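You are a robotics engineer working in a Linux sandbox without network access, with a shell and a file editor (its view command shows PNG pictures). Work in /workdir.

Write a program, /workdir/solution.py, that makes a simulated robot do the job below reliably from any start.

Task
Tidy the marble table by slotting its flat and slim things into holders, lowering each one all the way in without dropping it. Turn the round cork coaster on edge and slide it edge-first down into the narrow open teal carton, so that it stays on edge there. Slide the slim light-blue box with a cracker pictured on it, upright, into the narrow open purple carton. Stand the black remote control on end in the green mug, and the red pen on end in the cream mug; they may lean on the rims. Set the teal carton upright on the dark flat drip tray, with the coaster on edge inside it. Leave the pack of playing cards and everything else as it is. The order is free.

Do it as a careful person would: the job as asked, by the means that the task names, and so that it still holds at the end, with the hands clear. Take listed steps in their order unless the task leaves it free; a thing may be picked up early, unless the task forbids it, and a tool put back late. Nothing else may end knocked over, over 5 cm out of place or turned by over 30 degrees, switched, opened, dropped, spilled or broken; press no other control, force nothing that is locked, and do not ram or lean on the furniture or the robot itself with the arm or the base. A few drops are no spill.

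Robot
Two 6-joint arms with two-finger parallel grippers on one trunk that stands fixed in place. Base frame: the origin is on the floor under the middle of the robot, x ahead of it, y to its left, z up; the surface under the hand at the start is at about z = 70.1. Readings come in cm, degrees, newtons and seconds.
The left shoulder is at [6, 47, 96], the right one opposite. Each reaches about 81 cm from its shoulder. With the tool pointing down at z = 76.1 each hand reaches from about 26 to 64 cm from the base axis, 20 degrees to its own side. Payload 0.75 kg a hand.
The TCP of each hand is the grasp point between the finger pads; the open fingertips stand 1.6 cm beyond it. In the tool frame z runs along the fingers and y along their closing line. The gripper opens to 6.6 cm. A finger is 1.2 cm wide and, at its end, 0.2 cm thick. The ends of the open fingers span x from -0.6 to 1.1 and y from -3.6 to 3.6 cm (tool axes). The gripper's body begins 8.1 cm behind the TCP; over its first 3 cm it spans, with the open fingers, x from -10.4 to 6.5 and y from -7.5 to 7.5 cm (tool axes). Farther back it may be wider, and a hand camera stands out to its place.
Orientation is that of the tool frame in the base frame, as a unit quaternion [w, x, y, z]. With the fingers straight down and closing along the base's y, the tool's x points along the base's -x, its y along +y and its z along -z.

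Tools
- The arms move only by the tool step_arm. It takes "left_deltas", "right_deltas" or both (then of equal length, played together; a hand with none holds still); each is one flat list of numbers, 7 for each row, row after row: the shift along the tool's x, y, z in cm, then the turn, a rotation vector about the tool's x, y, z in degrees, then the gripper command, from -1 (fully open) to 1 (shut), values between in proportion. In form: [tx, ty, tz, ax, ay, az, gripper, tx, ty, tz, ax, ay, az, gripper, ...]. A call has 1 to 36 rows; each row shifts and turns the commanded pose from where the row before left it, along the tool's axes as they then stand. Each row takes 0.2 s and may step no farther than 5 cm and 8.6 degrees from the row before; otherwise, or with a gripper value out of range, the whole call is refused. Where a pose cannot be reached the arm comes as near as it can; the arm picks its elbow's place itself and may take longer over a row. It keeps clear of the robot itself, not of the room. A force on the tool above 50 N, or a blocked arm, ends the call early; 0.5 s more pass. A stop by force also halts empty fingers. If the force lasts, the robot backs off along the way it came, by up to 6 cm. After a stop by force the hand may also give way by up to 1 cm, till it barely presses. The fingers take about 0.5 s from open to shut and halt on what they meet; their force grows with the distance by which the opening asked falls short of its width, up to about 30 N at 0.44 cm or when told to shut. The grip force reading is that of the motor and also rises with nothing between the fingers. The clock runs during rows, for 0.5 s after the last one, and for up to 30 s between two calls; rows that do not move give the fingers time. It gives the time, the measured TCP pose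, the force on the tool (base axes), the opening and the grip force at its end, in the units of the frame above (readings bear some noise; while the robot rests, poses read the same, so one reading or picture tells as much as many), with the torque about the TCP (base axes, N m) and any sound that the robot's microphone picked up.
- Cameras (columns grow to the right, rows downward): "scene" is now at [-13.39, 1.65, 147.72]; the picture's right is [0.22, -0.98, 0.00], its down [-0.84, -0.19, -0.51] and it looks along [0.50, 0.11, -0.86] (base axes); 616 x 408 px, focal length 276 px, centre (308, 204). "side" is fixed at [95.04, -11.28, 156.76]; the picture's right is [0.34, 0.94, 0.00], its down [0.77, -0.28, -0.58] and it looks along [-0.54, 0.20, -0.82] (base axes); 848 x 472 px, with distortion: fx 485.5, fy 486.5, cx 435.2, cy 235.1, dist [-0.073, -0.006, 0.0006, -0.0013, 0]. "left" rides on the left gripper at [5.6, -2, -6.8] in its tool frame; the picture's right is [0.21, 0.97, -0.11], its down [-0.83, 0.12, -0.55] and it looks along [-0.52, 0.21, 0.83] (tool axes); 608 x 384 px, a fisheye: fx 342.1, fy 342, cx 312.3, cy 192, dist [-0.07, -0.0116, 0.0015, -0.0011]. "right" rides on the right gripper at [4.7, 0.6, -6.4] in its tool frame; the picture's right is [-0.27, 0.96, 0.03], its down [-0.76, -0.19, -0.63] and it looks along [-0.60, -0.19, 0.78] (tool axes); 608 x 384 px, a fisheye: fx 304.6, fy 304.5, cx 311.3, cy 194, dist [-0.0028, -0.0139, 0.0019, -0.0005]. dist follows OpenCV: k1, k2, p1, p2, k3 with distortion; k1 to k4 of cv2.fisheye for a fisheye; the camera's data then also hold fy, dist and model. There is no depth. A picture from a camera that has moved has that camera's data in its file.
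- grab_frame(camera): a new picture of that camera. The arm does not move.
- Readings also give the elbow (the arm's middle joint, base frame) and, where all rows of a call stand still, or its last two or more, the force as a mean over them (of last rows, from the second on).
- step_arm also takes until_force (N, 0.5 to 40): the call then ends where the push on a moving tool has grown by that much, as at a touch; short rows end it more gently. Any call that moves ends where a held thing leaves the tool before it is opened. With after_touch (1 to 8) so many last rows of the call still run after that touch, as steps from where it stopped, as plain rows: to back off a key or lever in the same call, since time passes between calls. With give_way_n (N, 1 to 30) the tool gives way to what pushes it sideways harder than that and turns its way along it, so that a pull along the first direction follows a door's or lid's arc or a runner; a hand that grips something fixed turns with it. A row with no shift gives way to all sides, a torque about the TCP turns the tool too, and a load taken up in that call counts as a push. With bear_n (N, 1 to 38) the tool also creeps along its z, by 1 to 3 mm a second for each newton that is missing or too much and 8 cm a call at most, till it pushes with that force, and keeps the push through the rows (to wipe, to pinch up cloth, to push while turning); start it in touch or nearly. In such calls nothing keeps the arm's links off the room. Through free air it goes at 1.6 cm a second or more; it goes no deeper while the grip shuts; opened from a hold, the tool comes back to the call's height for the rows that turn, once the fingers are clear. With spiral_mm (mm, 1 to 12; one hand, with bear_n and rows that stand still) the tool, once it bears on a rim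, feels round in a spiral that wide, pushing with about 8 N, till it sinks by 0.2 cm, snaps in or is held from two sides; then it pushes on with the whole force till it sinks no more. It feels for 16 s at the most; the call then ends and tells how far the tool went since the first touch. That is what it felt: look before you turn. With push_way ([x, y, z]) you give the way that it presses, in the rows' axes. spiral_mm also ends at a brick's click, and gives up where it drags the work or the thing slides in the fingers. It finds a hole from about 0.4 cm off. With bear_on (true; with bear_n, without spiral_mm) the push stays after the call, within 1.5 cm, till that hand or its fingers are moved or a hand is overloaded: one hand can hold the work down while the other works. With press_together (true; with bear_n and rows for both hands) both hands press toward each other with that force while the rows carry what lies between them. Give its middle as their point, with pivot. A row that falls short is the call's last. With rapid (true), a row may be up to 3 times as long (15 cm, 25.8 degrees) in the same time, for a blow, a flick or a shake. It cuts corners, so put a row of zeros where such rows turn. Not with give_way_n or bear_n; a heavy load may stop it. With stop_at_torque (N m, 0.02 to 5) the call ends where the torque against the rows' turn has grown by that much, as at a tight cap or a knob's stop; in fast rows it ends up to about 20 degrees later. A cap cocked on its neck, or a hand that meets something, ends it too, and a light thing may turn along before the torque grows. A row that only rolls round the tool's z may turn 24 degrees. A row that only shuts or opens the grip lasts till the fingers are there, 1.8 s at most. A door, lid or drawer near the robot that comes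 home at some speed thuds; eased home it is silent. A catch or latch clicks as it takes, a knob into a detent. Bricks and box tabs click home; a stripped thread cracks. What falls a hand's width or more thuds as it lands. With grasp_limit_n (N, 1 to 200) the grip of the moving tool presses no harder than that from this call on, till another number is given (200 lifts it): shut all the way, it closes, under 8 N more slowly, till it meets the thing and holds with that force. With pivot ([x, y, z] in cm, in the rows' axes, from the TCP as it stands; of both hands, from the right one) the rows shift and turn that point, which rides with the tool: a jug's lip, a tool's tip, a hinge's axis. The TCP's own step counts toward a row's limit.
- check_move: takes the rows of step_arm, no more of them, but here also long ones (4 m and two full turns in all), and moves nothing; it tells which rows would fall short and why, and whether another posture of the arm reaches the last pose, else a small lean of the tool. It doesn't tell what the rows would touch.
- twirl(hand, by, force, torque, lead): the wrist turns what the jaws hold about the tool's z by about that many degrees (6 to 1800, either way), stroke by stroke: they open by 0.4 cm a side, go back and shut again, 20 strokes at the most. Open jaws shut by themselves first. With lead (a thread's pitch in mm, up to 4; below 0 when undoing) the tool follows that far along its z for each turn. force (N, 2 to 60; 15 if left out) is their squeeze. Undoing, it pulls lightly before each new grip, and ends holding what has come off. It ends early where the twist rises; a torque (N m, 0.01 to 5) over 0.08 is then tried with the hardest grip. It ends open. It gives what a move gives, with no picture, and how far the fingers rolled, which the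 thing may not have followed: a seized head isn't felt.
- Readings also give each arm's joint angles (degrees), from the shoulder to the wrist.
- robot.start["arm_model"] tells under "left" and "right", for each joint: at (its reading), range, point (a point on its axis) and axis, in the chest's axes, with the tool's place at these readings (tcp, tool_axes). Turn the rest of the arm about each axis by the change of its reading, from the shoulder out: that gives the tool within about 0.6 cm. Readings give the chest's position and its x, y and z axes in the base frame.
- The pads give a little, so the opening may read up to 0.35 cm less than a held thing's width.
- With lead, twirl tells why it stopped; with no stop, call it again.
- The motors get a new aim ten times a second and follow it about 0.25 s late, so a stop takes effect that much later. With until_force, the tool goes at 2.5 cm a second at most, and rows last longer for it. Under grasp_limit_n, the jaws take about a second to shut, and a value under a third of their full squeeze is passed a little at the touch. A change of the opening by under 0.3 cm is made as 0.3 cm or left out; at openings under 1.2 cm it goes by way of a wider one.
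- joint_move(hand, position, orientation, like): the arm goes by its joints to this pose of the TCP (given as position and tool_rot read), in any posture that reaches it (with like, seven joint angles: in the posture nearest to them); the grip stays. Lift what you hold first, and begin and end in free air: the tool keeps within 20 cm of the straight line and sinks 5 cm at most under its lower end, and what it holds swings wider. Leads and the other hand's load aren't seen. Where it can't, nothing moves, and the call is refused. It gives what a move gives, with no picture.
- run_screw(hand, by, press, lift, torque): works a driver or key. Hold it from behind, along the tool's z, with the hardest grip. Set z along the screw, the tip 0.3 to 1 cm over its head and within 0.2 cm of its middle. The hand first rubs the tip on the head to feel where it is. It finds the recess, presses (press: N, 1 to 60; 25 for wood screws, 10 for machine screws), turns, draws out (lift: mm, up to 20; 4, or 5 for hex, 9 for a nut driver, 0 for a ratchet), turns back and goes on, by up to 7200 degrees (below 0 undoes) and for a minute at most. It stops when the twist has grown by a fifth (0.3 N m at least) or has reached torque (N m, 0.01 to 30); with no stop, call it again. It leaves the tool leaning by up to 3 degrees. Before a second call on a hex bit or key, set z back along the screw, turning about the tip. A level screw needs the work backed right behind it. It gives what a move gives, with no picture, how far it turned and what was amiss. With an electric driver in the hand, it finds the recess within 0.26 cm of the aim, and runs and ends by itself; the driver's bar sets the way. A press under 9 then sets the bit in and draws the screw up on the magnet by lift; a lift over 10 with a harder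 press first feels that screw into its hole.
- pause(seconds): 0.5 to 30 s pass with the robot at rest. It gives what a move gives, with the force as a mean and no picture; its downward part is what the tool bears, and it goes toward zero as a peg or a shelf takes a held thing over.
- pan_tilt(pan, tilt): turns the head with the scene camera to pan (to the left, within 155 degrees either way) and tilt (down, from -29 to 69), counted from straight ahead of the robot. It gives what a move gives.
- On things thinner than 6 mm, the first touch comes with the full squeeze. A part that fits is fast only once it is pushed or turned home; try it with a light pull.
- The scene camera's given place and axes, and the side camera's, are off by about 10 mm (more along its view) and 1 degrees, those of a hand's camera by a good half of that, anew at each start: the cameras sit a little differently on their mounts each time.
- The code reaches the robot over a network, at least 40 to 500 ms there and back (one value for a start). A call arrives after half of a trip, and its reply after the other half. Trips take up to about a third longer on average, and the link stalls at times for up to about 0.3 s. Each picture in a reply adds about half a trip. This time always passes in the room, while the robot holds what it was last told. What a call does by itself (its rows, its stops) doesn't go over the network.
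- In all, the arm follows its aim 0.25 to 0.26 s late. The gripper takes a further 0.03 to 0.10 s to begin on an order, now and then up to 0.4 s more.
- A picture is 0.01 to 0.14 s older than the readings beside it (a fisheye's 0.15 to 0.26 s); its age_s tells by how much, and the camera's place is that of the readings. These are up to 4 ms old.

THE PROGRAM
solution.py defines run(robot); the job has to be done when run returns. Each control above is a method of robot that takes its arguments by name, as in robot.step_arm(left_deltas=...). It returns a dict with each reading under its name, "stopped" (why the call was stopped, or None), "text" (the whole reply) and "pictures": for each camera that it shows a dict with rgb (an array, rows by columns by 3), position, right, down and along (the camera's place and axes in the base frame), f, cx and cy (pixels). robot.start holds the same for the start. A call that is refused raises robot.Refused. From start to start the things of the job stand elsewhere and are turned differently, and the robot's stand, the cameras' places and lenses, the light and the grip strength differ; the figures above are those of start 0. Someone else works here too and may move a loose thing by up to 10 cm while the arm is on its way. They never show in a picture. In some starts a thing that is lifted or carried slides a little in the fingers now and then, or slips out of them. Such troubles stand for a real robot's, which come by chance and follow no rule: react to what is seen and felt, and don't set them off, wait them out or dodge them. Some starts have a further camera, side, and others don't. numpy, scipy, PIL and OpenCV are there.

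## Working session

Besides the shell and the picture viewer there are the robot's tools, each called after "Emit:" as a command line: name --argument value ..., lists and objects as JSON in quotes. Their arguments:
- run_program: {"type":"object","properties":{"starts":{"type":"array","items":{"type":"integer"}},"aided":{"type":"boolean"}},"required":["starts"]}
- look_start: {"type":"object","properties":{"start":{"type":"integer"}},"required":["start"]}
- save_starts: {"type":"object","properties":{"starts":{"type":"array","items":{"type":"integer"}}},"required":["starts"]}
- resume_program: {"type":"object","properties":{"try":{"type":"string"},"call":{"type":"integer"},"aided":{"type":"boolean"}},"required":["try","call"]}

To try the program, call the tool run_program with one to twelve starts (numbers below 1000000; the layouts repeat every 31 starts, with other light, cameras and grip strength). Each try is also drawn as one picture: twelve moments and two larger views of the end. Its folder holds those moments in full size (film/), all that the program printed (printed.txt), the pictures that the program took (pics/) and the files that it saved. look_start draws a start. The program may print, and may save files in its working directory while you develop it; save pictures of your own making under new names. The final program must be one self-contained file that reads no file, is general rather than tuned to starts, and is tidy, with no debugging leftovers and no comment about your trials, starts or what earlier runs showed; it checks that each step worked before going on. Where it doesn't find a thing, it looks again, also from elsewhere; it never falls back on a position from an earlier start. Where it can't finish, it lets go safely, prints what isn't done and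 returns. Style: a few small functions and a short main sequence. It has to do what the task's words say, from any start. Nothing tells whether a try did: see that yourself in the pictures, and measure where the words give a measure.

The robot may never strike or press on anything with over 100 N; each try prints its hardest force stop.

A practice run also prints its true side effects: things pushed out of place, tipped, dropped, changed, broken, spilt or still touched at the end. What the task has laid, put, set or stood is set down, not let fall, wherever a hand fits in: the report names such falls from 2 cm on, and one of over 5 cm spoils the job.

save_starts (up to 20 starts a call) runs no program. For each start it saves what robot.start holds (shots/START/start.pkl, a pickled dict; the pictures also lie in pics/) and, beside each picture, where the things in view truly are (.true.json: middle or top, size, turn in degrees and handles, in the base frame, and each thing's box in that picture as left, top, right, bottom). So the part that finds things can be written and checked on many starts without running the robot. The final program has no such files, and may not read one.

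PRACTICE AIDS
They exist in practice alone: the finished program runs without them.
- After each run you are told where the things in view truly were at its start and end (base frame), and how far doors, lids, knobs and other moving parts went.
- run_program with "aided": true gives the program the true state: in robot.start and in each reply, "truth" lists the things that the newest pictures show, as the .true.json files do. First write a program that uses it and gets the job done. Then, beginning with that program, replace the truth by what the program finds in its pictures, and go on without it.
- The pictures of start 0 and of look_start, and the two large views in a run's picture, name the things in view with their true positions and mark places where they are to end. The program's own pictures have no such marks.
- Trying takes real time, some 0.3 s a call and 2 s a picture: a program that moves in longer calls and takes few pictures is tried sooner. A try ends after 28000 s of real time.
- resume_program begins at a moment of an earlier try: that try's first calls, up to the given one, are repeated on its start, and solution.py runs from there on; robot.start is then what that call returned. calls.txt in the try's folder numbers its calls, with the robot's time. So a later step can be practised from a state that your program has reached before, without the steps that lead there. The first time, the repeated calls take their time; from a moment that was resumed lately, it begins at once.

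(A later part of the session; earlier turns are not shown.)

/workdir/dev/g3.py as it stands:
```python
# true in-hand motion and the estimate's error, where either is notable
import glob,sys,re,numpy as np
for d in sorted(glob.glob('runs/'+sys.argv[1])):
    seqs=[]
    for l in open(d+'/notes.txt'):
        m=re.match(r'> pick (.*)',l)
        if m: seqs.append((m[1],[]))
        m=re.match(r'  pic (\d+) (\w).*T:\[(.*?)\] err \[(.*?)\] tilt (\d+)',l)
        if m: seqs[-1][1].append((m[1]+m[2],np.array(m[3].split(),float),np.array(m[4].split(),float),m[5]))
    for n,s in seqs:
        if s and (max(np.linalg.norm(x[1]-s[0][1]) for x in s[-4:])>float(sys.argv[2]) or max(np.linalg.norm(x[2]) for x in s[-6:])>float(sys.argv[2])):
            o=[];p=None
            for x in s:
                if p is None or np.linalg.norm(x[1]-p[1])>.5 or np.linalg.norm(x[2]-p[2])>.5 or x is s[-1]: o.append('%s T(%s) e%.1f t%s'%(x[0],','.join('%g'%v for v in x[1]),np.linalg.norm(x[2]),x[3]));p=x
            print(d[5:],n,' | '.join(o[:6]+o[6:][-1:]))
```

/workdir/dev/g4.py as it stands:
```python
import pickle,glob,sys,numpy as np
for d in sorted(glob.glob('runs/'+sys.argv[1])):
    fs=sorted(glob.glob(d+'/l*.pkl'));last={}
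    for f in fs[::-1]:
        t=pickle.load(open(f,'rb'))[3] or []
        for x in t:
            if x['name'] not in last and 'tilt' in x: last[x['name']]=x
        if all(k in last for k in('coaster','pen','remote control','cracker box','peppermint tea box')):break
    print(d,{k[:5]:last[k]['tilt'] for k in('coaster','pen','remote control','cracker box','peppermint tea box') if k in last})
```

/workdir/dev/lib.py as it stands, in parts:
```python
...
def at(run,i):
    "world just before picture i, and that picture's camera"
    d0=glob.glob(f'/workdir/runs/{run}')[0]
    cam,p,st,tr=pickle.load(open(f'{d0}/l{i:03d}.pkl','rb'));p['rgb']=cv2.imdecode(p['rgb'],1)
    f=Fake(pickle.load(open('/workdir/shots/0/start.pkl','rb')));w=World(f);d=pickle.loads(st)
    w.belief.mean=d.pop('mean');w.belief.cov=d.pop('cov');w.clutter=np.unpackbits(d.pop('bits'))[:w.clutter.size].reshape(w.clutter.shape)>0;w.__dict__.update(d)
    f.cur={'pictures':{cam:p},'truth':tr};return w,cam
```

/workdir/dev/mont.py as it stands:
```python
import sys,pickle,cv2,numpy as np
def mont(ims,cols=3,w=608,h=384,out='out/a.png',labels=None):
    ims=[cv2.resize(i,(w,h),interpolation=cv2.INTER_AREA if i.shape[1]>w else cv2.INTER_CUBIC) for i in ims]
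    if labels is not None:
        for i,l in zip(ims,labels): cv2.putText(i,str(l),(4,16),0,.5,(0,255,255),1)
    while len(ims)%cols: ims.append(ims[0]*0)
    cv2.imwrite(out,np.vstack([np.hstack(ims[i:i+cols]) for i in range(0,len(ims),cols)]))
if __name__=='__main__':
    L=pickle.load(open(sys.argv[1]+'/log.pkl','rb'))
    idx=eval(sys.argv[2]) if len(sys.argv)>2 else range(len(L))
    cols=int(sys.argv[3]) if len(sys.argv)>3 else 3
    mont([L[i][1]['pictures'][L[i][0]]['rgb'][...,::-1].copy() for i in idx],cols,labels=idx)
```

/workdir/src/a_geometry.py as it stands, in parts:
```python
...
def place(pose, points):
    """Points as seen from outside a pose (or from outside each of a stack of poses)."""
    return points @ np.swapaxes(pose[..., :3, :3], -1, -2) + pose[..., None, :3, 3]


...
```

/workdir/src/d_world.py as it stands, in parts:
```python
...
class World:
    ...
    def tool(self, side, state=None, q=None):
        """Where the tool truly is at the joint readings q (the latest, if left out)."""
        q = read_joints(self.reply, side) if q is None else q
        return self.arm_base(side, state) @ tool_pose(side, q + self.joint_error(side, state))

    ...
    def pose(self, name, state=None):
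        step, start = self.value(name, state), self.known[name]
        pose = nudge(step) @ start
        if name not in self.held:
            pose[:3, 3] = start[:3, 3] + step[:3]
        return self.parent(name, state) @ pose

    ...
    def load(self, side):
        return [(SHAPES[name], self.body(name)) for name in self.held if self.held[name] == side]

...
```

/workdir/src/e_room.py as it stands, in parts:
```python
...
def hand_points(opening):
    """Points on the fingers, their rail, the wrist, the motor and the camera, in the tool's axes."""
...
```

Emit:
run_program --starts '[39,42,54,55,70,73,85,86]' --aided true

```text
start 39: the program ran to its end; ended at 638 s after 302 calls; force stops 0; side effects: none; picture: runs/023_start39/film.png
truly, at the start (base frame, cm): remote control middle [22.7, -15.4, 72.1], turned -179.0 degrees; mug top [39.9, -26.9, 71.9], turned 157.0 degrees; pen middle [28.0, 5.0, 71.7], turned -143.0 degrees; mug top [55.6, -10.0, 71.9], turned 138.0 degrees; coaster middle [33.6, 24.8, 78.9], turned -84.0 degrees; tea carton top [39.8, 6.4, 71.5], turned 82.0 degrees; cracker box middle [22.8, 37.5, 77.4], turned 177.0 degrees; tea carton top [33.6, 24.8, 71.5], turned 6.0 degrees; peppermint tea box middle [39.8, 6.4, 74.9], turned 82.0 degrees; drip tray middle [60.3, 21.0, 72.0], turned 27.0 degrees; pack of cards middle [35.5, -8.2, 81.6], turned -84.0 degrees; mug middle [38.7, -7.9, 76.0], turned 6.0 degrees; berry tea box middle [33.6, 24.8, 74.9], turned 6.0 degrees; embossed glass middle [55.6, 36.2, 76.5], turned 56.0 degrees; embossed glass middle [49.7, 45.8, 76.5], turned -12.0 degrees; mug middle [54.3, -8.8, 76.0], turned 138.0 degrees
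truly, at the end (base frame, cm): remote control middle [39.8, -26.7, 80.7], turned -123.0 degrees; mug top [39.9, -26.9, 71.9], turned 157.0 degrees; pen middle [54.6, -9.8, 77.8], turned -55.0 degrees; mug top [55.6, -10.0, 71.9], turned 138.0 degrees; coaster middle [57.9, 21.3, 76.6], turned -152.0 degrees; tea carton top [58.2, 21.8, 71.8], turned 26.0 degrees; cracker box middle [33.4, 24.6, 77.7], turned -86.0 degrees; tea carton top [33.6, 24.7, 71.5], turned 5.0 degrees; peppermint tea box middle [58.2, 21.8, 75.2], turned 26.0 degrees; drip tray middle [60.3, 21.0, 72.0], turned 27.0 degrees; embossed glass middle [44.8, 63.1, 76.5], turned -72.0 degrees
truly, parts that move: tea box flap turns from 0 (shut) to 160 (open) degrees: 80 at the start, 80 to 80 on the way, 80 at the end
Setback: the remote is not where it was.

start 42: the program ran to its end; ended at 971 s after 425 calls; force stops 0; side effects: none; picture: runs/023_start42/film.png
truly, at the start (base frame, cm): remote control middle [22.4, -3.9, 71.6], turned -178.0 degrees; mug top [35.5, -26.7, 71.5], turned -74.0 degrees; pen middle [24.8, 12.9, 71.3], turned -153.0 degrees; mug top [53.7, -9.0, 71.5], turned 74.0 degrees; coaster middle [36.8, 26.0, 78.3], turned -91.0 degrees; tea carton top [40.1, 5.1, 71.0], turned 103.0 degrees; cracker box middle [39.6, 48.6, 76.8], turned 42.0 degrees; tea carton top [36.8, 26.0, 71.0], turned -1.0 degrees; peppermint tea box middle [40.1, 5.1, 74.4], turned 103.0 degrees; drip tray middle [62.2, 13.2, 71.5], turned 12.0 degrees; pack of cards middle [34.9, -7.0, 81.3], turned -91.0 degrees; mug middle [38.2, -7.0, 75.5], turned -1.0 degrees; berry tea box middle [36.8, 26.0, 74.4], turned -1.0 degrees; embossed glass middle [50.7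, 38.2, 76.2], turned -6.0 degrees; embossed glass middle [59.9, 32.4, 76.2], turned -35.0 degrees; mug middle [36.0, -28.4, 75.5], turned -74.0 degrees
truly, at the end (base frame, cm): remote control middle [36.1, -26.7, 80.2], turned 176.0 degrees; mug top [35.5, -26.7, 71.5], turned -74.0 degrees; pen middle [53.5, -8.2, 77.3], turned -87.0 degrees; mug top [53.7, -9.0, 71.5], turned 74.0 degrees; coaster middle [61.7, 15.0, 76.0], turned 10.0 degrees; tea carton top [60.1, 14.9, 71.3], turned -170.0 degrees; cracker box middle [36.8, 25.3, 77.1], turned 88.0 degrees; peppermint tea box middle [60.1, 14.9, 74.7], turned -170.0 degrees; drip tray middle [62.2, 13.2, 71.5], turned 12.0 degrees; embossed glass middle [48.6, 63.2, 76.2], turned -133.0 degrees
truly, parts that move: tea box flap turns from 0 (shut) to 160 (open) degrees: 80 at the start, 80 to 80 on the way, 80 at the end
Setback: the remote does not show where it should.
Setback: the remote is not where it was.
Setback: the remote is not where it was.
Setback: the remote is not where it was.

start 54: the program ran to its end; ended at 607 s after 311 calls; force stops 0; side effects: none; picture: runs/023_start54/film.png
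truly, at the start (base frame, cm): remote control middle [22.8, -10.0, 71.6], turned -7.0 degrees; mug top [29.9, -33.0, 71.5], turned -162.0 degrees; pen middle [24.9, 11.5, 71.3], turned 70.0 degrees; mug top [52.3, -12.2, 71.5], turned 18.0 degrees; coaster middle [39.5, 25.9, 78.8], turned -91.0 degrees; tea carton top [37.7, 10.8, 71.1], turned 64.0 degrees; cracker box middle [37.8, 37.1, 77.2], turned 12.0 degrees; tea carton top [39.5, 25.9, 71.1], turned -1.0 degrees; peppermint tea box middle [37.7, 10.8, 74.6], turned 64.0 degrees; drip tray middle [63.8, 11.8, 71.5], turned -171.0 degrees; pack of cards middle [37.5, -7.0, 81.1], turned -91.0 degrees; mug middle [40.7, -7.1, 75.5], turned -1.0 degrees; berry tea box middle [39.5, 25.9, 74.6], turned -1.0 degrees; mug middle [54.0, -11.6, 75.5], turned 18.0 degrees; mug middle [28.2, -33.5, 75.5], turned -162.0 degrees; embossed glass middle [66.2, 31.3, 75.8], turned -30.0 degrees
truly, at the end (base frame, cm): remote control middle [30.0, -32.7, 80.2], turned 11.0 degrees; mug top [29.9, -33.0, 71.5], turned -162.0 degrees; pen middle [51.6, -10.3, 77.9], turned 116.0 degrees; mug top [52.3, -12.2, 71.5], turned 18.0 degrees; coaster middle [63.5, 11.4, 76.3], turned 177.0 degrees; tea carton top [63.0, 11.5, 71.4], turned -3.0 degrees; cracker box middle [39.2, 25.7, 77.5], turned -90.0 degrees; peppermint tea box middle [63.0, 11.5, 74.9], turned -3.0 degrees; drip tray middle [63.8, 11.8, 71.5], turned -171.0 degrees; embossed glass middle [50.1, 62.5, 75.8], turned -88.0 degrees
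truly, parts that move: tea box flap turns from 0 (shut) to 160 (open) degrees: 79.9 at the start, 79.9 to 79.9 on the way, 79.9 at the end
Setback: the remote does not show where it should.
Setback: the fingers missed the pen.
Setback: the fingers missed the pen.

start 55: the program ran to its end; ended at 543 s after 252 calls; force stops 0; side effects: none; picture: runs/023_start55/film.png
truly, at the start (base frame, cm): remote control middle [24.8, -5.6, 72.3], turned 174.0 degrees; mug top [33.1, -33.6, 72.1], turned -116.0 degrees; pen middle [39.4, 3.5, 71.9], turned 2.0 degrees; mug top [53.8, -9.2, 72.1], turned -14.0 degrees; coaster middle [43.6, 27.7, 79.3], turned -97.0 degrees; tea carton top [33.4, 15.1, 71.7], turned -92.0 degrees; cracker box middle [32.2, 49.3, 77.8], turned 16.0 degrees; peppermint tea box middle [33.4, 15.1, 75.2], turned -92.0 degrees; drip tray middle [65.7, 12.2, 72.2], turned 82.0 degrees; pack of cards middle [38.2, -4.8, 81.9], turned -97.0 degrees; mug middle [41.4, -5.2, 76.2], turned -7.0 degrees; berry tea box middle [43.6, 27.7, 75.2], turned -7.0 degrees; mug middle [55.5, -9.6, 76.2], turned -14.0 degrees; embossed glass middle [59.6, 46.9, 76.5], turned -65.0 degrees; mug middle [32.3, -35.2, 76.2], turned -116.0 degrees; embossed glass middle [66.0, 35.8, 76.5], turned -4.0 degrees
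truly, at the end (base frame, cm): remote control middle [34.1, -34.9, 80.2], turned -142.0 degrees; mug top [33.2, -33.7, 72.1], turned -117.0 degrees; pen middle [54.5, -8.9, 78.0], turned -170.0 degrees; mug top [53.8, -9.2, 72.1], turned -14.0 degrees; coaster middle [65.6, 14.6, 76.9], turned 120.0 degrees; tea carton top [66.0, 13.9, 72.0], turned -61.0 degrees; cracker box middle [43.7, 27.8, 78.1], turned -96.0 degrees; peppermint tea box middle [66.0, 13.9, 75.5], turned -61.0 degrees; drip tray middle [65.7, 12.2, 72.2], turned 82.0 degrees

start 70: the program ran to its end; ended at 549 s after 280 calls; force stops 0; side effects: none; picture: runs/023_start70/film.png
truly, at the start (base frame, cm): remote control middle [22.7, -15.4, 72.1], turned -179.0 degrees; pen middle [28.0, 5.0, 71.7], turned -143.0 degrees; mug top [55.6, -10.0, 71.9], turned 138.0 degrees; coaster middle [33.6, 24.8, 78.9], turned -84.0 degrees; tea carton top [39.8, 6.4, 71.5], turned 82.0 degrees; cracker box middle [22.8, 37.5, 77.4], turned 177.0 degrees; tea carton top [33.6, 24.8, 71.5], turned 6.0 degrees; peppermint tea box middle [39.8, 6.4, 74.9], turned 82.0 degrees; drip tray middle [60.3, 21.0, 72.0], turned 27.0 degrees; pack of cards middle [35.5, -8.2, 81.6], turned -84.0 degrees; mug middle [38.7, -7.9, 76.0], turned 6.0 degrees; berry tea box middle [33.6, 24.8, 74.9], turned 6.0 degrees; embossed glass middle [55.6, 36.2, 76.5], turned 56.0 degrees; embossed glass middle [49.7, 45.8, 76.5], turned -12.0 degrees; mug middle [38.2, -26.2, 76.0], turned 157.0 degrees; mug middle [54.3, -8.8, 76.0], turned 138.0 degrees
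truly, at the end (base frame, cm): remote control middle [40.1, -27.1, 80.7], turned -27.0 degrees; mug top [39.9, -26.9, 71.9], turned 157.0 degrees; pen middle [55.3, -9.3, 77.8], turned -66.0 degrees; coaster middle [58.5, 21.1, 76.6], turned -154.0 degrees; tea carton top [58.4, 21.7, 71.8], turned 26.0 degrees; cracker box middle [33.7, 24.9, 77.7], turned 95.0 degrees; peppermint tea box middle [58.4, 21.7, 75.2], turned 26.0 degrees; drip tray middle [60.3, 21.0, 72.0], turned 27.0 degrees; embossed glass middle [44.8, 63.1, 76.5], turned -72.0 degrees
truly, parts that move: tea box flap turns from 0 (shut) to 160 (open) degrees: 80 at the start, 80 to 80 on the way, 80 at the end
Setback: the remote is not where it was.

start 73: the program ran to its end; ended at 656 s after 305 calls; force stops 0; side effects: none; picture: runs/023_start73/film.png
truly, at the start (base frame, cm): remote control middle [22.4, -3.9, 71.6], turned -178.0 degrees; mug top [35.5, -26.7, 71.5], turned -74.0 degrees; pen middle [24.8, 12.9, 71.3], turned -153.0 degrees; mug top [53.7, -9.0, 71.5], turned 74.0 degrees; coaster middle [36.8, 26.0, 78.3], turned -91.0 degrees; tea carton top [40.1, 5.1, 71.0], turned 103.0 degrees; cracker box middle [39.6, 48.6, 76.8], turned 42.0 degrees; tea carton top [36.8, 26.0, 71.0], turned -1.0 degrees; peppermint tea box middle [40.1, 5.1, 74.4], turned 103.0 degrees; drip tray middle [62.2, 13.2, 71.5], turned 12.0 degrees; pack of cards middle [34.9, -7.0, 81.3], turned -91.0 degrees; mug middle [38.2, -7.0, 75.5], turned -1.0 degrees; embossed glass middle [50.7, 38.2, 76.2], turned -6.0 degrees; berry tea box middle [36.8, 26.0, 74.4], turned -1.0 degrees; embossed glass middle [59.9, 32.4, 76.2], turned -35.0 degrees; mug middle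 [54.2, -7.3, 75.5], turned 74.0 degrees
truly, at the end (base frame, cm): remote control middle [35.9, -26.9, 80.2], turned 162.0 degrees; mug top [35.5, -26.7, 71.5], turned -74.0 degrees; pen middle [54.5, -8.8, 77.3], turned 172.0 degrees; mug top [53.7, -9.0, 71.5], turned 74.0 degrees; coaster middle [58.9, 14.1, 76.0], turned -168.0 degrees; tea carton top [60.3, 14.3, 71.3], turned -168.0 degrees; cracker box middle [37.1, 25.8, 77.1], turned 89.0 degrees; peppermint tea box middle [60.3, 14.3, 74.7], turned -168.0 degrees; drip tray middle [62.2, 13.2, 71.5], turned 12.0 degrees; embossed glass middle [48.6, 63.2, 76.2], turned -133.0 degrees
truly, parts that move: tea box flap turns from 0 (shut) to 160 (open) degrees: 80 at the start, 80 to 80 on the way, 80 at the end
Setback: the remote is not where it was.

start 85: the program ran to its end; ended at 609 s after 283 calls; force stops 0; side effects: none; picture: runs/023_start85/film.png
truly, at the start (base frame, cm): remote control middle [22.8, -10.0, 71.6], turned -7.0 degrees; mug top [29.9, -33.0, 71.5], turned -162.0 degrees; pen middle [24.9, 11.5, 71.3], turned 70.0 degrees; mug top [52.3, -12.2, 71.5], turned 18.0 degrees; coaster middle [39.5, 25.9, 78.8], turned -91.0 degrees; tea carton top [37.7, 10.8, 71.1], turned 64.0 degrees; cracker box middle [37.8, 37.1, 77.2], turned 12.0 degrees; tea carton top [39.5, 25.9, 71.1], turned -1.0 degrees; peppermint tea box middle [37.7, 10.8, 74.6], turned 64.0 degrees; drip tray middle [63.8, 11.8, 71.5], turned -171.0 degrees; pack of cards middle [37.5, -7.0, 81.1], turned -91.0 degrees; mug middle [40.7, -7.1, 75.5], turned -1.0 degrees; berry tea box middle [39.5, 25.9, 74.6], turned -1.0 degrees; mug middle [54.0, -11.6, 75.5], turned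 18.0 degrees; mug middle [28.2, -33.5, 75.5], turned -162.0 degrees; embossed glass middle [66.2, 31.3, 75.8], turned -30.0 degrees
truly, at the end (base frame, cm): remote control middle [30.0, -33.4, 80.2], turned -170.0 degrees; mug top [29.9, -33.0, 71.5], turned -162.0 degrees; pen middle [52.0, -11.4, 77.3], turned 117.0 degrees; mug top [52.3, -12.2, 71.5], turned 18.0 degrees; coaster middle [63.3, 11.6, 76.3], turned 178.0 degrees; tea carton top [62.4, 11.9, 71.4], turned -3.0 degrees; cracker box middle [39.5, 25.8, 77.5], turned 90.0 degrees; peppermint tea box middle [62.4, 11.9, 74.9], turned -3.0 degrees; drip tray middle [63.8, 11.8, 71.5], turned -171.0 degrees; embossed glass middle [50.1, 62.5, 75.8], turned -88.0 degrees
truly, parts that move: tea box flap turns from 0 (shut) to 160 (open) degrees: 79.9 at the start, 79.9 to 79.9 on the way, 79.9 at the end
Setback: the remote does not show where it should.

start 86: the program ran to its end; ended at 774 s after 305 calls; force stops 0; side effects: none; picture: runs/023_start86/film.png
truly, at the start (base frame, cm): remote control middle [24.8, -5.6, 72.3], turned 174.0 degrees; mug top [33.1, -33.6, 72.1], turned -116.0 degrees; pen middle [39.4, 3.5, 71.9], turned 2.0 degrees; mug top [53.8, -9.2, 72.1], turned -14.0 degrees; coaster middle [43.6, 27.7, 79.3], turned -97.0 degrees; tea carton top [33.4, 15.1, 71.7], turned -92.0 degrees; cracker box middle [32.2, 49.3, 77.8], turned 16.0 degrees; tea carton top [43.6, 27.7, 71.7], turned -7.0 degrees; peppermint tea box middle [33.4, 15.1, 75.2], turned -92.0 degrees; drip tray middle [65.7, 12.2, 72.2], turned 82.0 degrees; pack of cards middle [38.2, -4.8, 81.9], turned -97.0 degrees; mug middle [41.4, -5.2, 76.2], turned -7.0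 degrees; mug middle [55.5, -9.6, 76.2], turned -14.0 degrees; berry tea box middle [43.6, 27.7, 75.2], turned -7.0 degrees; embossed glass middle [59.6, 46.9, 76.5], turned -65.0 degrees; embossed glass middle [54.7, 58.5, 76.5], turned -40.0 degrees
truly, at the end (base frame, cm): remote control middle [33.3, -33.9, 80.9], turned 178.0 degrees; mug top [33.1, -33.6, 72.1], turned -116.0 degrees; pen middle [54.5, -9.0, 78.0], turned -149.0 degrees; coaster middle [66.1, 15.1, 76.1], turned 45.0 degrees; tea carton top [65.8, 15.5, 72.0], turned 120.0 degrees; cracker box middle [43.8, 27.7, 78.1], turned 84.0 degrees; tea carton top [43.6, 27.7, 71.7], turned -7.0 degrees; peppermint tea box middle [65.8, 15.5, 75.5], turned 120.0 degrees; drip tray middle [65.7, 12.2, 72.2], turned 82.0 degrees
Setback: the remote or the load has shifted.
```

```bash
cd /workdir && export OMP_NUM_THREADS=1; python3 dev/g7.py '023*' 0.45 | head -20; python3 dev/g4.py '023*' | cut -c1-60; python3 dev/g3.py '023*' 0.9 | cut -c1-220 | head;  sed -n '/PLAN pen/,/> slot_in pen/p' runs/023_start54/notes.txt | sed 's/  */ /g' | cut -c1-110 | grep -B6 -E "SETBACK|pen\*" | head -30
```

```text
023_start42 33 - 34 purple carton [ 0.  -0.5  0.  -2.   0. ] | pick coaster -> pick coaster
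023_start54 90 - 91 pen [-0.5  0.1  0.1  0.  54. ] | pick pen -> pick pen
runs/023_start39 {'coast': 92, 'pen': 96, 'remot': 90, 'crac
runs/023_start42 {'coast': 90, 'pen': 119, 'remot': 90, 'cra
runs/023_start54 {'coast': 90, 'pen': 107, 'remot': 90, 'cra
runs/023_start55 {'coast': 90, 'pen': 69, 'remot': 63, 'crac
runs/023_start70 {'coast': 90, 'pen': 116, 'remot': 90, 'cra
runs/023_start73 {'coast': 90, 'pen': 79, 'remot': 90, 'crac
runs/023_start85 {'coast': 90, 'pen': 125, 'remot': 90, 'cra
runs/023_start86 {'coast': 125, 'pen': 110, 'remot': 90, 'cr
 move r 1 to [ 64. 55. 62. 30. 58. -21.] miss [-0.08 0.06 -0.05] w 3.6
 move r 8 to [ 64. 61. 61. 31. 54. -24.] miss [ 0.09 -0.08 0.32] w 3.54
 pic 90 r 467 pen 
confirm pen True [-0. 0. 0. 0. -0. 0.] [ 0. 0. 0.3 -0.1 0.3 -0.1]
 move r 2 to [ 64. 61. 60. 32. 54. -24.] miss [0.16 0.26 0.89] w 0.26
 move r 2 to [ 64. 61. 61. 31. 54. -24.] miss [0.04 0.02 0.22] w 0.26
! SETBACK pick the fingers missed the pen
--
 move r 1 to [ 64. 55. 62. 30. 58. -21.] miss [-0.02 -0.07 0.1 ] w 3.56
 move r 8 to [ 64. 60. 61. 32. 54. -24.] miss [0.19 0.05 0.26] w 3.55
 pic 94 r 491 pen 
confirm pen True [-0. 0. 0. -0. 0. -0.] [ 0.1 0.1 0.3 -0.1 0.2 -0.5]
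 move r 2 to [ 64. 61. 61. 32. 54. -24.] miss [0.24 0.16 0.79] w 0.26
 move r 2 to [ 64. 60. 61. 32. 54. -24.] miss [0.26 0.2 0.24] w 0.26
! SETBACK pick the fingers missed the pen
```

```bash
cd /workdir && export OMP_NUM_THREADS=1; cat > dev/g8.py <<'E'
exec(open('/workdir/dev/lib.py').read())
import os,re
for d in sorted(sum((glob.glob('/workdir/runs/'+p) for p in sys.argv[1].split(',')),[])):
    run=os.path.basename(d);txt=open(d+'/notes.txt').read()
    if '> let_go coaster teal' not in txt: continue
    a,b=txt.split('> let_go coaster teal')[:2];i=int(re.findall(r'  pic (\d+)',a)[-1]);mv=re.findall(r'miss \[(.*?)\]',a)[-1].split()
    def T(i,n):
        t=[t for t in pickle.load(open(f'{d}/l{i:03d}.pkl','rb'))[3] or [] if t['name']==n];return t[0] if t else None
    w,c=at(run,i);tool=w.tool(w.held['coaster']);c0=T(i,'coaster');k=T(i,'peppermint tea box');N=len(glob.glob(d+'/l[0-9]*.pkl'))
    later=[T(j,'coaster') for j in (i+1,i+2,N-1)];P=place(inv(w.pose('teal carton'))@tool,hand_points(2.9)[:12])
    print(run[:3],run[9:],'tilt',c0['tilt'],'foot %.1f'%(c0['foot_top_z'][0]-k['foot_top_z'][0]),'->',[(t['tilt'],round(t['foot_top_z'][0]-k['foot_top_z'][0],1)) if t else None for t in later],'ktilt',k['tilt'],'miss',mv[2],'toolz %.2f'%tool[2,2],'low %.1f'%P[:,2].min(),'th',c0['size'][2],'yaw',(c0['yaw']-k['yaw']+90)%180-90)
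E
python3 dev/g8.py '01[679]*,02[03]*' | head -40
```

```text
016 6 tilt 89 foot 0.8 -> [(90, -1.1), (90, -1.1), (90, -1.1)] ktilt 0 miss -0.31 toolz -0.80 low 9.2 th 0.6 yaw 7.0
016 7 tilt 90 foot 0.3 -> [(89, 0.3), (89, 0.3), (89, 0.3)] ktilt 0 miss -0.21 toolz -0.71 low 9.1 th 0.6 yaw -2.0
016 8 tilt 89 foot 1.0 -> [(90, -0.3), (90, -0.3), (90, -0.3)] ktilt 0 miss 0.27 toolz -0.92 low 8.7 th 0.6 yaw -20.0
016 9 tilt 91 foot 1.3 -> [(90, -0.3), (90, -0.3), (90, -0.3)] ktilt 0 miss 0.36 toolz -0.68 low 9.1 th 0.6 yaw -28.0
017 14 tilt 90 foot 0.0 -> [(90, -1.4), (90, -1.4), (90, -1.4)] ktilt 0 miss 0.12 toolz -0.97 low 8.7 th 0.6 yaw -1.0
017 15 tilt 90 foot 1.3 -> [(90, -1.2), (90, -1.2), (90, -1.2)] ktilt 0 miss 0.64 toolz -0.80 low 9.7 th 0.6 yaw 3.0
017 16 tilt 90 foot -0.2 -> [(90, -0.5), (90, -0.5), (90, -0.5)] ktilt 0 miss -0.36 toolz -0.70 low 8.8 th 0.6 yaw -2.0
017 17 tilt 89 foot 1.9 -> [(69, -0.4), (69, -0.4), (69, -0.4)] ktilt 0 miss 0.21 toolz -0.75 low 9.5 th 0.6 yaw 78.0
017 18 tilt 89 foot 0.7 -> [(90, -0.8), (90, -0.8), (90, -0.8)] ktilt 0 miss 0.28 toolz -0.68 low 9.7 th 0.6 yaw 4.0
017 19 tilt 90 foot 1.1 -> [(88, -0.3), (88, -0.3), (88, -0.3)] ktilt 0 miss 0.09 toolz -0.74 low 9.9 th 0.6 yaw 2.0
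017 20 tilt 89 foot 1.7 -> [(71, -1.1), (71, -1.1), (71, -1.1)] ktilt 0 miss 0.18 toolz -0.79 low 10.3 th 0.6 yaw -11.0
017 21 tilt 88 foot 1.4 -> [(88, -1.1), (88, -1.1), (88, -1.1)] ktilt 0 miss 0.39 toolz -0.79 low 9.7 th 0.6 yaw -13.0
017 23 tilt 89 foot 0.7 -> [(90, -0.6), (90, -0.6), (90, -0.6)] ktilt 0 miss 0.18 toolz -0.72 low 9.4 th 0.6 yaw 3.0
017 24 tilt 91 foot -0.9 -> [(91, -1.7), (91, -1.7), (91, -1.7)] ktilt 0 miss 0.06 toolz -0.60 low 8.2 th 0.6 yaw -5.0
017 25 tilt 90 foot 0.4 -> [(80, -0.4), (80, -0.4), (80, -0.4)] ktilt 0 miss -0.21 toolz -0.71 low 8.8 th 0.6 yaw -3.0
017 26 tilt 90 foot 0.1 -> [(90, -1.6), (90, -1.6), (90, -1.6)] ktilt 0 miss -0.33 toolz -0.91 low 8.6 th 0.6 yaw -1.0
019 102 tilt 90 foot 1.2 -> [(72, -0.4), (72, -0.4), (72, -0.4)] ktilt 0 miss 0.12 toolz -0.71 low 8.7 th 0.6 yaw 51.0
020 104 tilt 90 foot 0.4 -> [(90, -0.3), (90, -0.3), (90, -0.3)] ktilt 0 miss 0.44 toolz -0.86 low 8.9 th 0.6 yaw 1.0
020 106 tilt 90 foot 1.6 -> [(90, -1.2), (90, -1.2), (90, -1.2)] ktilt 0 miss 0.42 toolz -0.99 low 9.3 th 0.6 yaw -3.0
020 107 tilt 89 foot 1.8 -> [(88, 0.0), (88, 0.0), (88, 0.0)] ktilt 0 miss 0.23 toolz -0.97 low 8.8 th 0.6 yaw -63.0
023 39 tilt 92 foot -0.3 -> [(92, -1.6), (92, -1.6), (92, -1.6)] ktilt 0 miss 0.06 toolz -0.98 low 8.4 th 0.6 yaw 2.0
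023 42 tilt 90 foot 1.2 -> [(90, 0.2), (90, 0.2), (90, 0.2)] ktilt 0 miss 0.28 toolz -0.90 low 9.5 th 0.6 yaw 3.0
023 54 tilt 90 foot 0.9 -> [(90, -0.1), (90, -0.1), (90, -0.1)] ktilt 0 miss 0.26 toolz -0.73 low 9.5 th 0.6 yaw 0.0
023 55 tilt 88 foot 1.7 -> [(90, -1.0), (90, -1.0), (90, -1.0)] ktilt 0 miss -0.1 toolz -0.79 low 10.2 th 0.6 yaw 18.0
023 70 tilt 90 foot 0.1 -> [(90, -1.6), (90, -1.6), (90, -1.6)] ktilt 0 miss 0.34 toolz -0.99 low 9.2 th 0.6 yaw 1.0
023 73 tilt 89 foot 1.2 -> [(90, -1.6), (90, -1.6), (90, -1.6)] ktilt 0 miss 0.43 toolz -0.90 low 9.8 th 0.6 yaw 5.0
023 85 tilt 91 foot 0.8 -> [(90, -0.1), (90, -0.1), (90, -0.1)] ktilt 0 miss -0.02 toolz -0.72 low 9.8 th 0.6 yaw -2.0
023 86 tilt 90 foot 0.5 -> [(125, -0.3), (125, -0.3), (125, -0.3)] ktilt 0 miss -0.2 toolz -0.69 low 9.4 th 0.6 yaw 0.0
```

```bash
cd /workdir && grep -B6 -A4 "> let_go coaster" runs/023_start86/notes.txt | sed 's/  */ /g' | cut -c1-120; t=$(grep -B6 "> let_go coaster" runs/023_start86/notes.txt | grep " pic" | tail -1 | awk '{print $4}'); awk -v t=$t '$2>t-1 && $2<t+12' runs/023_start86/calls.txt
```

```text
confirm teal carton True [-0. 0. 0. 0.1 -0.2 0. ] [ 4. -0. 3.9 0.1 -0.3 0.2]
 move l 8 to [-18. 53. 61. -51. 41. 73.] miss [-0.03 0.05 -0.07] w 0.46
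 pic 41 l 256 coas* teal crea tray T:[2. 0.4 4.4] err [-0.1 0.4 -0.2] tilt 90 z72.2
 pic 42 r 256 coas* purp teal crea pen tray T:[2. 0.4 4.4] err [-0.3 0.4 -0.3] tilt 90 z72.2
confirm teal carton True [-0.1 0.1 -0.1 0.3 -0.4 -0.1] [ 0.8 0.1 0.7 0.3 -0.4 -0.1]
 move l 4 to [-18. 55. 61. -52. 40. 74.] miss [-0.02 0.03 -0.2 ] w 0.46
> let_go coaster teal carton
 move l 1 to [-18. 55. 61. -52. 40. 74.] miss [-0.02 0.03 -0.2 ] w 2.86
 move l 14 to [-16. 42. 67. -47. 45. 69.] miss [0.1 0.02 0.38] w 2.86
 pic 43 r 266 coas purp teal crea pen tray 
PLAN cracker box left 0.0 False False
106 256.1 s step_arm
107 256.4 s grab_frame
108 257.3 s grab_frame
109 260.1 s step_arm
110 262.2 s step_arm
111 266.0 s step_arm
112 266.2 s grab_frame
```

```bash
cd /workdir && wc -l src/*.py && cat dev/build.sh && cat dev/hooks.py | head -80
```

```text
  119 src/a_geometry.py
  155 src/b_shapes.py
  172 src/c_view.py
  475 src/d_world.py
  100 src/e_room.py
  191 src/f_arm.py
  226 src/g_plan.py
  346 src/h_jobs.py
 1784 total
#!/bin/bash
cd /workdir
if [ $# -eq 0 ]; then cat src/*.py | grep -vE '^\s+(TRACE|NOTE)\(' > solution.py; else cat src/*.py "$@" > solution.py; fi
python3 -c "import ast;ast.parse(open('solution.py').read())"; wc -l solution.py
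import pickle,time,traceback
exec(open('/workdir/dev/truth.py').read())
LOG=[];SAVE_LOG=True
class Tap:
    def __init__(s,r): s.r=r;s.last=None
    def __getattr__(s,k): return getattr(s.r,k)
    def grab_frame(s,camera): s.last=s.r.grab_frame(camera=camera);return s.last
def state(w):
    d={k:v for k,v in w.__dict__.items() if k not in('robot','views','belief','clutter')};d['mean']=w.belief.mean;d['cov']=w.belief.cov;d['bits']=np.packbits(w.clutter)
    return pickle.dumps(d)
def NOTE(*a): print(*a,file=open('notes.txt','a'))
def TRACE(w,name,view,fit,proof,pose,std):
    if name in w.lost: NOTE('      try',name,place(w.parent(name)@pose,SHAPES[name].middle)[0].round(1),'sup %.2f share %.2f match %.2f'%(fit.support,fit.share,fit.match))
_init=World.__init__
def init(w,robot):
    for c in ('left','right','scene'):
        if c not in robot.start['pictures']: r=robot.grab_frame(camera=c);robot.start['pictures'][c]=r['pictures'][c];robot.start['truth']=r.get('truth',[])
    _init(w,Tap(robot));globals()['W']=w
World.__init__=init
_look=World.look
TN={'remote':'remote control','teal carton':'peppermint tea box','purple carton':'berry tea box'}
G=None
def look(w,camera):
    global G
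    st=state(w);K=dict(w.known);B={k:w.middle(k) for k in K}
    seen=_look(w,camera);r=w.robot.last;i=len(LOG);LOG.append(0)
    p=dict(r['pictures'][camera]);cv2.imwrite(f'o{i:03d}.jpg',overlay(w,camera,p,seen))
    if SAVE_LOG: p['rgb']=cv2.imencode('.png',p['rgb'])[1];pickle.dump((camera,p,st,r.get('truth')),open(f'l{i:03d}.pkl','wb'))
    if i==13 and 'truth' in r: G=align(w,true_poses(w.robot.start['truth']))
    tr=[f'NEW {k} {(w.middle(k)-B.get(k,0)).round(1)}' for k in w.known if K.get(k) is not w.known[k] and k not in w.inside]
    for n,side in w.held.items():
        for t in r.get('truth',[]):
            if t['name']==TN.get(n,n):
                c=place(inv(G@w.tool(side)),np.array([t['centre']]))[0];e=place(inv(w.tool(side))@w.body(n),SHAPES[n].middle*[0,0,1])[0]
                tr.append(f"T:{c.round(1)} err {(c-e).round(1)} tilt {t['tilt']} z{t['foot_top_z'][0]}")
    NOTE(f'  pic {i}',camera[0],round(w.reply['time_s']),' '.join(n[:4]+('*' if n in w.held else '') for n in SHAPES if n in seen),'LOST' if w.lost else '',w.lost or '',*tr)
    return seen
World.look=look
_follow=Arm.follow
def follow(a,path,**o):
    _follow(a,path,**o);m=a.joints()-a.wanted
    NOTE('         move',a.side[0],len(path),'to',a.wanted.round(0),'miss',(tool_pose(a.side,a.joints())-tool_pose(a.side,a.wanted))[:3,3].round(2),'w',a.width())
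Arm.follow=follow
def wrapf(n):
    f=globals()[n]
    def g(*a,**k):
        NOTE('>',n,*[x for x in a if isinstance(x,str)])
        try: return f(*a,**k)
        except Setback as e: NOTE('! SETBACK',n,e);raise
    globals()[n]=g
for n in ('pick','push','slot_in','set_down','let_go','survey'): wrapf(n)
```

```bash
cd /workdir && cat src/h_jobs.py
```

```text
# ---------------------------------------------------------------- the job

HOVER = 4.5
ROUNDS, ATTEMPTS = 2, 8


def take_turn(arms, side):
    """The arm on this side, with the other one out of its way."""
    for arm in arms.values():
        if arm.side != side:
            arm.park()
    return arms[side]


def survey(world, arms, margin):
    """Look over the table with each hand's camera, to a margin beyond the things known so far."""
    ys = [world.middle(name)[Y] for name in world.known] or [-40, 40]
    points = lattice([22, 68], [min(ys) - margin, max(ys) + margin], [world.table()] * 2, 5)
    weights = np.ones(len(points))
    for side in arms:
        arm = take_turn(arms, side)
        for _ in range(5):
            closeness = weights / (1 + (norm(points - SHOULDER[side], axis=1) / 60)**6)
            near = facing(side, closeness @ points / closeness.sum())
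            weights *= 1 - 0.6 * arm.aim_at(points, near, 30, lambda eyes: weights)
            world.look(side)
    arm.park()
    world.look("scene")


def first_look(world):
    world.reply = world.robot.pan_tilt(pan=world.reply["head pan, tilt"][0], tilt=52)
    for camera in ("scene", *SHOULDER):
        world.look(camera)


def find(world, arms, name):
    """Look farther and farther afield for a thing whose place is not known."""
    if world.missing(name):
        world.look("scene")
    for margin in (10, 25, 40):
        if world.missing(name):
            survey(world, arms, margin)
            world.vain_searches[name] += 1
    world.vain_searches.clear()
    if world.missing(name):
        raise DeadEnd(f"the {name} is nowhere to be seen")


def points_round(world, names, count):
    """Points that take in these things with a margin."""
    points = np.vstack([place(world.body(name), SHAPES[name].points) for name in names])
    return (points + 0.3 * (points - points.mean(0)))[::len(points) // count]


def inspect(world, arm, name, tool):
    """Look at a thing from near a tool pose, then from elsewhere, until it is seen."""
    near = world.joints(arm.side, tool)
    near = near if joint_room(near) > 0 else facing(arm.side, world.middle(name))
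    for freedom in (10, 20, 30):
        arm.aim_at(points_round(world, [world.inside.get(name, name)], 40), near, freedom)
        if name in world.look(arm.side):
            return
        world.look("scene")
    world.lose(name, world.pose(name))
    raise Setback(f"the {name} is not where it was")


def confirm(world, arm, name, target):
    """Look that a thing has stayed where it was; gives whether it was seen, and how far the tool
    is from target()."""
    before = target()
    seen = world.look(arm.side)
    if world.held:
        seen |= world.look(OTHER[arm.side])
    if not seen >= {name, *world.held}:
        seen |= world.look("scene")
    change = step_between(before, target())
    miss = step_between(world.tool(arm.side), target())
    NOTE("confirm", name, name in seen, change.round(1), miss.round(1))
    if name in world.lost or norm(change[:3]) > 2 or norm(change[3:]) > 10:
        raise Setback(f"the {name} or the load has shifted")
    return name in seen, norm(miss[:3]) + 0.05 * norm(miss[3:])


def home_in(world, arm, name, target):
    """Take the tool to target(), which is reckoned anew after each look at the named thing.
    The first time that it does not show from there, it is looked for from elsewhere."""
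    arm.slide(target())
    for _ in range(3):
        arm.settle()
        seen, miss = confirm(world, arm, name, target)
        if not seen and name not in world.doubted:
            world.doubted.add(name)
            raise Setback(f"the {name} does not show where it should")
        arm.slide(target())
        if miss < 0.7:
            break
    world.doubted.discard(name)
    arm.settle()


def raised(tool, opening, height):
    """A pose this much higher, and far enough out for the hand to pass the platform."""
    return shift(overhang(place(tool, hand_points(opening))), 0, height) @ tool


def reach_for(world, arm, name, approach, opening):
    """Bring the fingers down to a thing, to the pose approach in its axes."""
    def target():
        return world.pose(name) @ approach

    def hover():
        if name == "coaster":
            return target() @ shift(z=-BACK_OFF)
        return raised(target(), opening, HOVER)

    planned, arm.opening = target(), opening
    inspect(world, arm, name, raised(planned, opening, LIFT))
    change = step_between(planned, target())
    if norm(change[:3]) > 1 or norm(change[3:]) > 8:
        raise Setback(f"the {name} has been moved")
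    above = raised(target(), opening, LIFT)
    arm.travel(world.joints(arm.side, above))
    arm.way_out = [hover(), shift(z=4) @ hover(), above]
    arm.slide(arm.way_out[1])
    confirm(world, arm, name, hover)
    home_in(world, arm, name, hover)
    arm.slide(target(), pace=0.6, free=False)
    if confirm(world, arm, name, target)[1] > 1.3:
        raise Setback(f"the fingers did not get to the {name}")


def check_grip(world, arm, name):
    """Make sure that a thing is still between the fingers."""
    if name in world.held and arm.width() < 0.5 * JOBS[name].width:
        resting = arm.taken_from[0]
        world.lose(name, shift(*(world.pose(name) - resting)[:2, 3]) @ resting)
    if name not in world.held:
        raise Setback(f"the {name} slipped out of the fingers")


def pick(world, arm, name, plan):
    """Grasp a thing and lift it. The coaster is raised as the fingers level it, and a hand that
    leans sideways sinks as its lower finger closes."""
    job = JOBS[name]
    reach_for(world, arm, name, plan.approach, job.opening)
    tool = world.tool(arm.side, q=arm.wanted)
    upright = abs(tool[Z, Y])
    rise = (5.8 * np.tan(np.arccos(upright)) if name == "coaster"
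            else -upright * (job.opening - job.width) / 2)
    arm.opening = 0.0
    arm.slide(shift(z=rise) @ tool, pace=0.5, free=False, grasp_limit_n=job.force)
    arm.grip(0.0)
    if not 0.5 * job.width < arm.width() < 1.1 * job.width + 0.7:
        arm.slide(tool, pace=0.5, free=False)
        arm.grip(job.opening)
        raise Setback(f"the fingers missed the {name}")
    x, _, z = (inv(world.tool(arm.side)) @ world.pose(name) @ plan.hold)[:3, 3]
    short = np.eye(4) if name == "coaster" else shift(x, 0, z)
    arm.taken_from = world.pose(name), tool, rise
    world.put(name, world.tool(arm.side) @ short @ inv(plan.hold), IN_GRIP, arm.side)
    NOTE(world.look(arm.side))
    out = overhang(np.r_[place(world.body(name), SHAPES[name].corners), place(tool, hand_points(job.width))])
    arm.way_out = [shift(out, 0, height) @ tool for height in (rise + 1, LIFT)]
    arm.withdraw()
    check_grip(world, arm, name)
    world.look(arm.side)


def push(world, arm, name, plan):
    reach_for(world, arm, name, plan.approach, 0.0)
    end = world.pose(name) @ plan.goal
    arm.way_out = [raised(end, 0.0, LIFT)]
    arm.slide(end, pace=0.4, free=False)
    arm.withdraw()
    inspect(world, arm, name, world.tool(arm.side))


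def present_hold(world, name):
    return inv(world.pose(name)) @ world.tool(world.held[name])


def let_go(world, arm, name, pose, holder=None, sink=0.0):
    """Open the fingers round a thing, sinking meanwhile, so that it comes to rest in this pose;
    then take the hand clear and see that the thing stays."""
    check_grip(world, arm, name)
    tool = shift(z=-sink) @ world.tool(arm.side, q=arm.wanted)
    world.put(name, pose, IN_HOLDER, holder)
    back = tool @ shift(z=-BACK_OFF)
    arm.way_out = [back, shift(z=min(JOBS[name].depth, 6)) @ back]
    arm.opening = JOBS[name].opening if sink else min(arm.width() + 2.4, OPEN)
    arm.slide(tool, pace=0.5, free=False)
    arm.withdraw()
    if name not in world.look(OTHER[arm.side]) and name not in world.look("scene"):
        inspect(world, arm, name, shift(z=LIFT) @ tool)


def set_down(world, arm, name, pose, tool, sink=0.0):
    """Leave a held thing in a pose outside the holders; tool is the pose of the opened hand."""
    arm.travel(world.joints(arm.side, shift(z=LIFT) @ tool))
    arm.way_out = [shift(z=LIFT) @ tool]
    arm.slide(shift(z=sink + 2.5) @ tool)
    arm.settle()
    with suppress(Setback):
        arm.slide(shift(z=sink) @ tool, pace=0.4, free=False)
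    let_go(world, arm, name, pose, sink=sink)


def put_back(world, arms):
    """Return whatever is held to where it was taken from."""
    for name, side in 3 * list(world.held.items()):
        if name in world.held:
            with suppress(Setback):
                set_down(world, take_turn(arms, side), name, *arms[side].taken_from)


def best_seat(world, name):
    """The pose in its holder's axes in which the held thing is best set."""
    room = Room(world, name)
    goals, cost = goals_for(world, room, name)
    cost += setting_cost(room, name, world.held[name], goals @ present_hold(world, name))
    if np.isinf(cost.min()):
        raise BadHold(f"the {name} cannot be put in as it is held")
    return inv(world.pose(HOLDER[name])) @ goals[cost.argmin()]


def slot_in(world, arms, name):
    """Lower a held thing all the way into its holder, with the other hand watching, and let go."""
    arm = take_turn(arms, world.held[name])
    holder, depth = HOLDER[name], JOBS[name].depth

    def seated(height=0.0):
        return shift(z=height) @ world.pose(holder) @ seat @ present_hold(world, name)

    seat = best_seat(world, name)
    inspect(world, arm, holder, seated(depth + 5))
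    seat = best_seat(world, name)
    arm.travel(world.joints(arm.side, seated(depth + 5)))
    arm.way_out = [seated(depth + 5)]
    check_grip(world, arm, name)
    arms[OTHER[arm.side]].watch(points_round(world, [name, holder], 24))
    confirm(world, arm, holder, seated)
    if norm(step_between(arm.way_out[0], seated(depth + 5)) / [2, 2, 2, 8, 8, 8]) > 1:
        raise Setback(f"the {name} or the {holder} has shifted")
    home_in(world, arm, holder, lambda: seated(depth + 1.5))
    arm.way_out = [seated(depth + 1.5), seated(depth + 5)]
    for height in sorted({max(depth - 1.7, 1.2), 1.2}, reverse=True):
        arm.slide(seated(height), pace=0.6, free=False)
        confirm(world, arm, holder, seated)
        sinking = world.tool(arm.side)[Z, 3] - seated()[Z, 3]
        if sinking > height + 1.3:
            raise BadHold(f"the {name} caught on the {holder}")
    arm.slide(shift(z=-sinking) @ world.tool(arm.side), pace=0.3, free=False)
    let_go(world, arm, name, world.pose(name), None if holder == "tray" else holder)


def is_covered(world, holder):
    """Whether the coaster may still be lying on top of this holder."""
    if holder != "purple carton":
        return False
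    return "coaster" not in world.known or norm(world.middle("coaster") - world.middle(holder)) < 8


def advance(world, arms, name):
    """Make one move that brings a thing into its holder, or to where that can be done."""
    if set(world.held) - {name}:
        raise DeadEnd("a hand is not free")
    for needed in [name, HOLDER[name]] + ["purple carton"] * (name == "coaster"):
        find(world, arms, needed)
    if is_covered(world, HOLDER[name]):
        raise DeadEnd(f"the coaster still covers the {HOLDER[name]}")
    if name not in world.held:
        plan = make_plan(world, name)
        NOTE("PLAN", name, plan.side, round(plan.cost, 1), plan.hold is None, plan.goal is not None)
        if np.isinf(plan.cost):
            raise DeadEnd(f"there is no room to take the {name}")
        arm = take_turn(arms, plan.side)
        if plan.hold is None:
            return push(world, arm, name, plan)
        pick(world, arm, name, plan)
        if plan.goal is not None:
            return set_down(world, arm, name, plan.goal, plan.goal @ present_hold(world, name))
    return slot_in(world, arms, name)


def is_done(world, name):
    """Whether a thing was last seen within the tray's rim, or with its foot deep in its holder."""
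    holder = HOLDER[name]
    if world.missing(name) or holder not in world.known or name in world.held:
        return False
    corners = place(inv(world.pose(holder)) @ world.body(name), SHAPES[name].corners)
    if holder == "tray":
        return (np.abs(corners[:, :2]) < [11.8, 7.8]).all()
    x, y, z = corners[corners[:, Z].argmin()]
    return z < 5.5 and SHAPES[holder].gap(np.array([x, y, 4])) < (name in world.inside)


def back_away(world, arms):
    """Take the hands out of tight places, and see what they still hold."""
    for arm in arms.values():
        with suppress(Setback):
            arm.withdraw()
    for name, side in list(world.held.items()):
        with suppress(Setback):
            check_grip(world, arms[side], name)


def stow(world, arms, name):
    """Bring a thing into its holder, beginning afresh after each setback; the hands end empty."""
    for _ in range(ATTEMPTS):
        if is_done(world, name):
            break
        try:
            advance(world, arms, name)
        except Setback as setback:
            print(f"Setback: {setback}.")
            back_away(world, arms)
            if isinstance(setback, BadHold):
                put_back(world, arms)
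            if isinstance(setback, DeadEnd):
                break
    put_back(world, arms)


def finish(world, arms):
    """Take the hands clear and tell what is left undone."""
    for arm in arms.values():
        with suppress(Setback):
            arm.park()
    world.look("scene")
    for name in JOBS:
        if not is_done(world, name):
            print(f"Not done: putting the {name} in its place, the {HOLDER[name]}.")


def run(robot):
    world = World(robot)
    arms = {side: Arm(world, side) for side in SHOULDER}
    first_look(world)
    with suppress(Setback):
        survey(world, arms, 15)
    for _ in range(ROUNDS):
        for name in JOBS:
            stow(world, arms, name)
    finish(world, arms)
```

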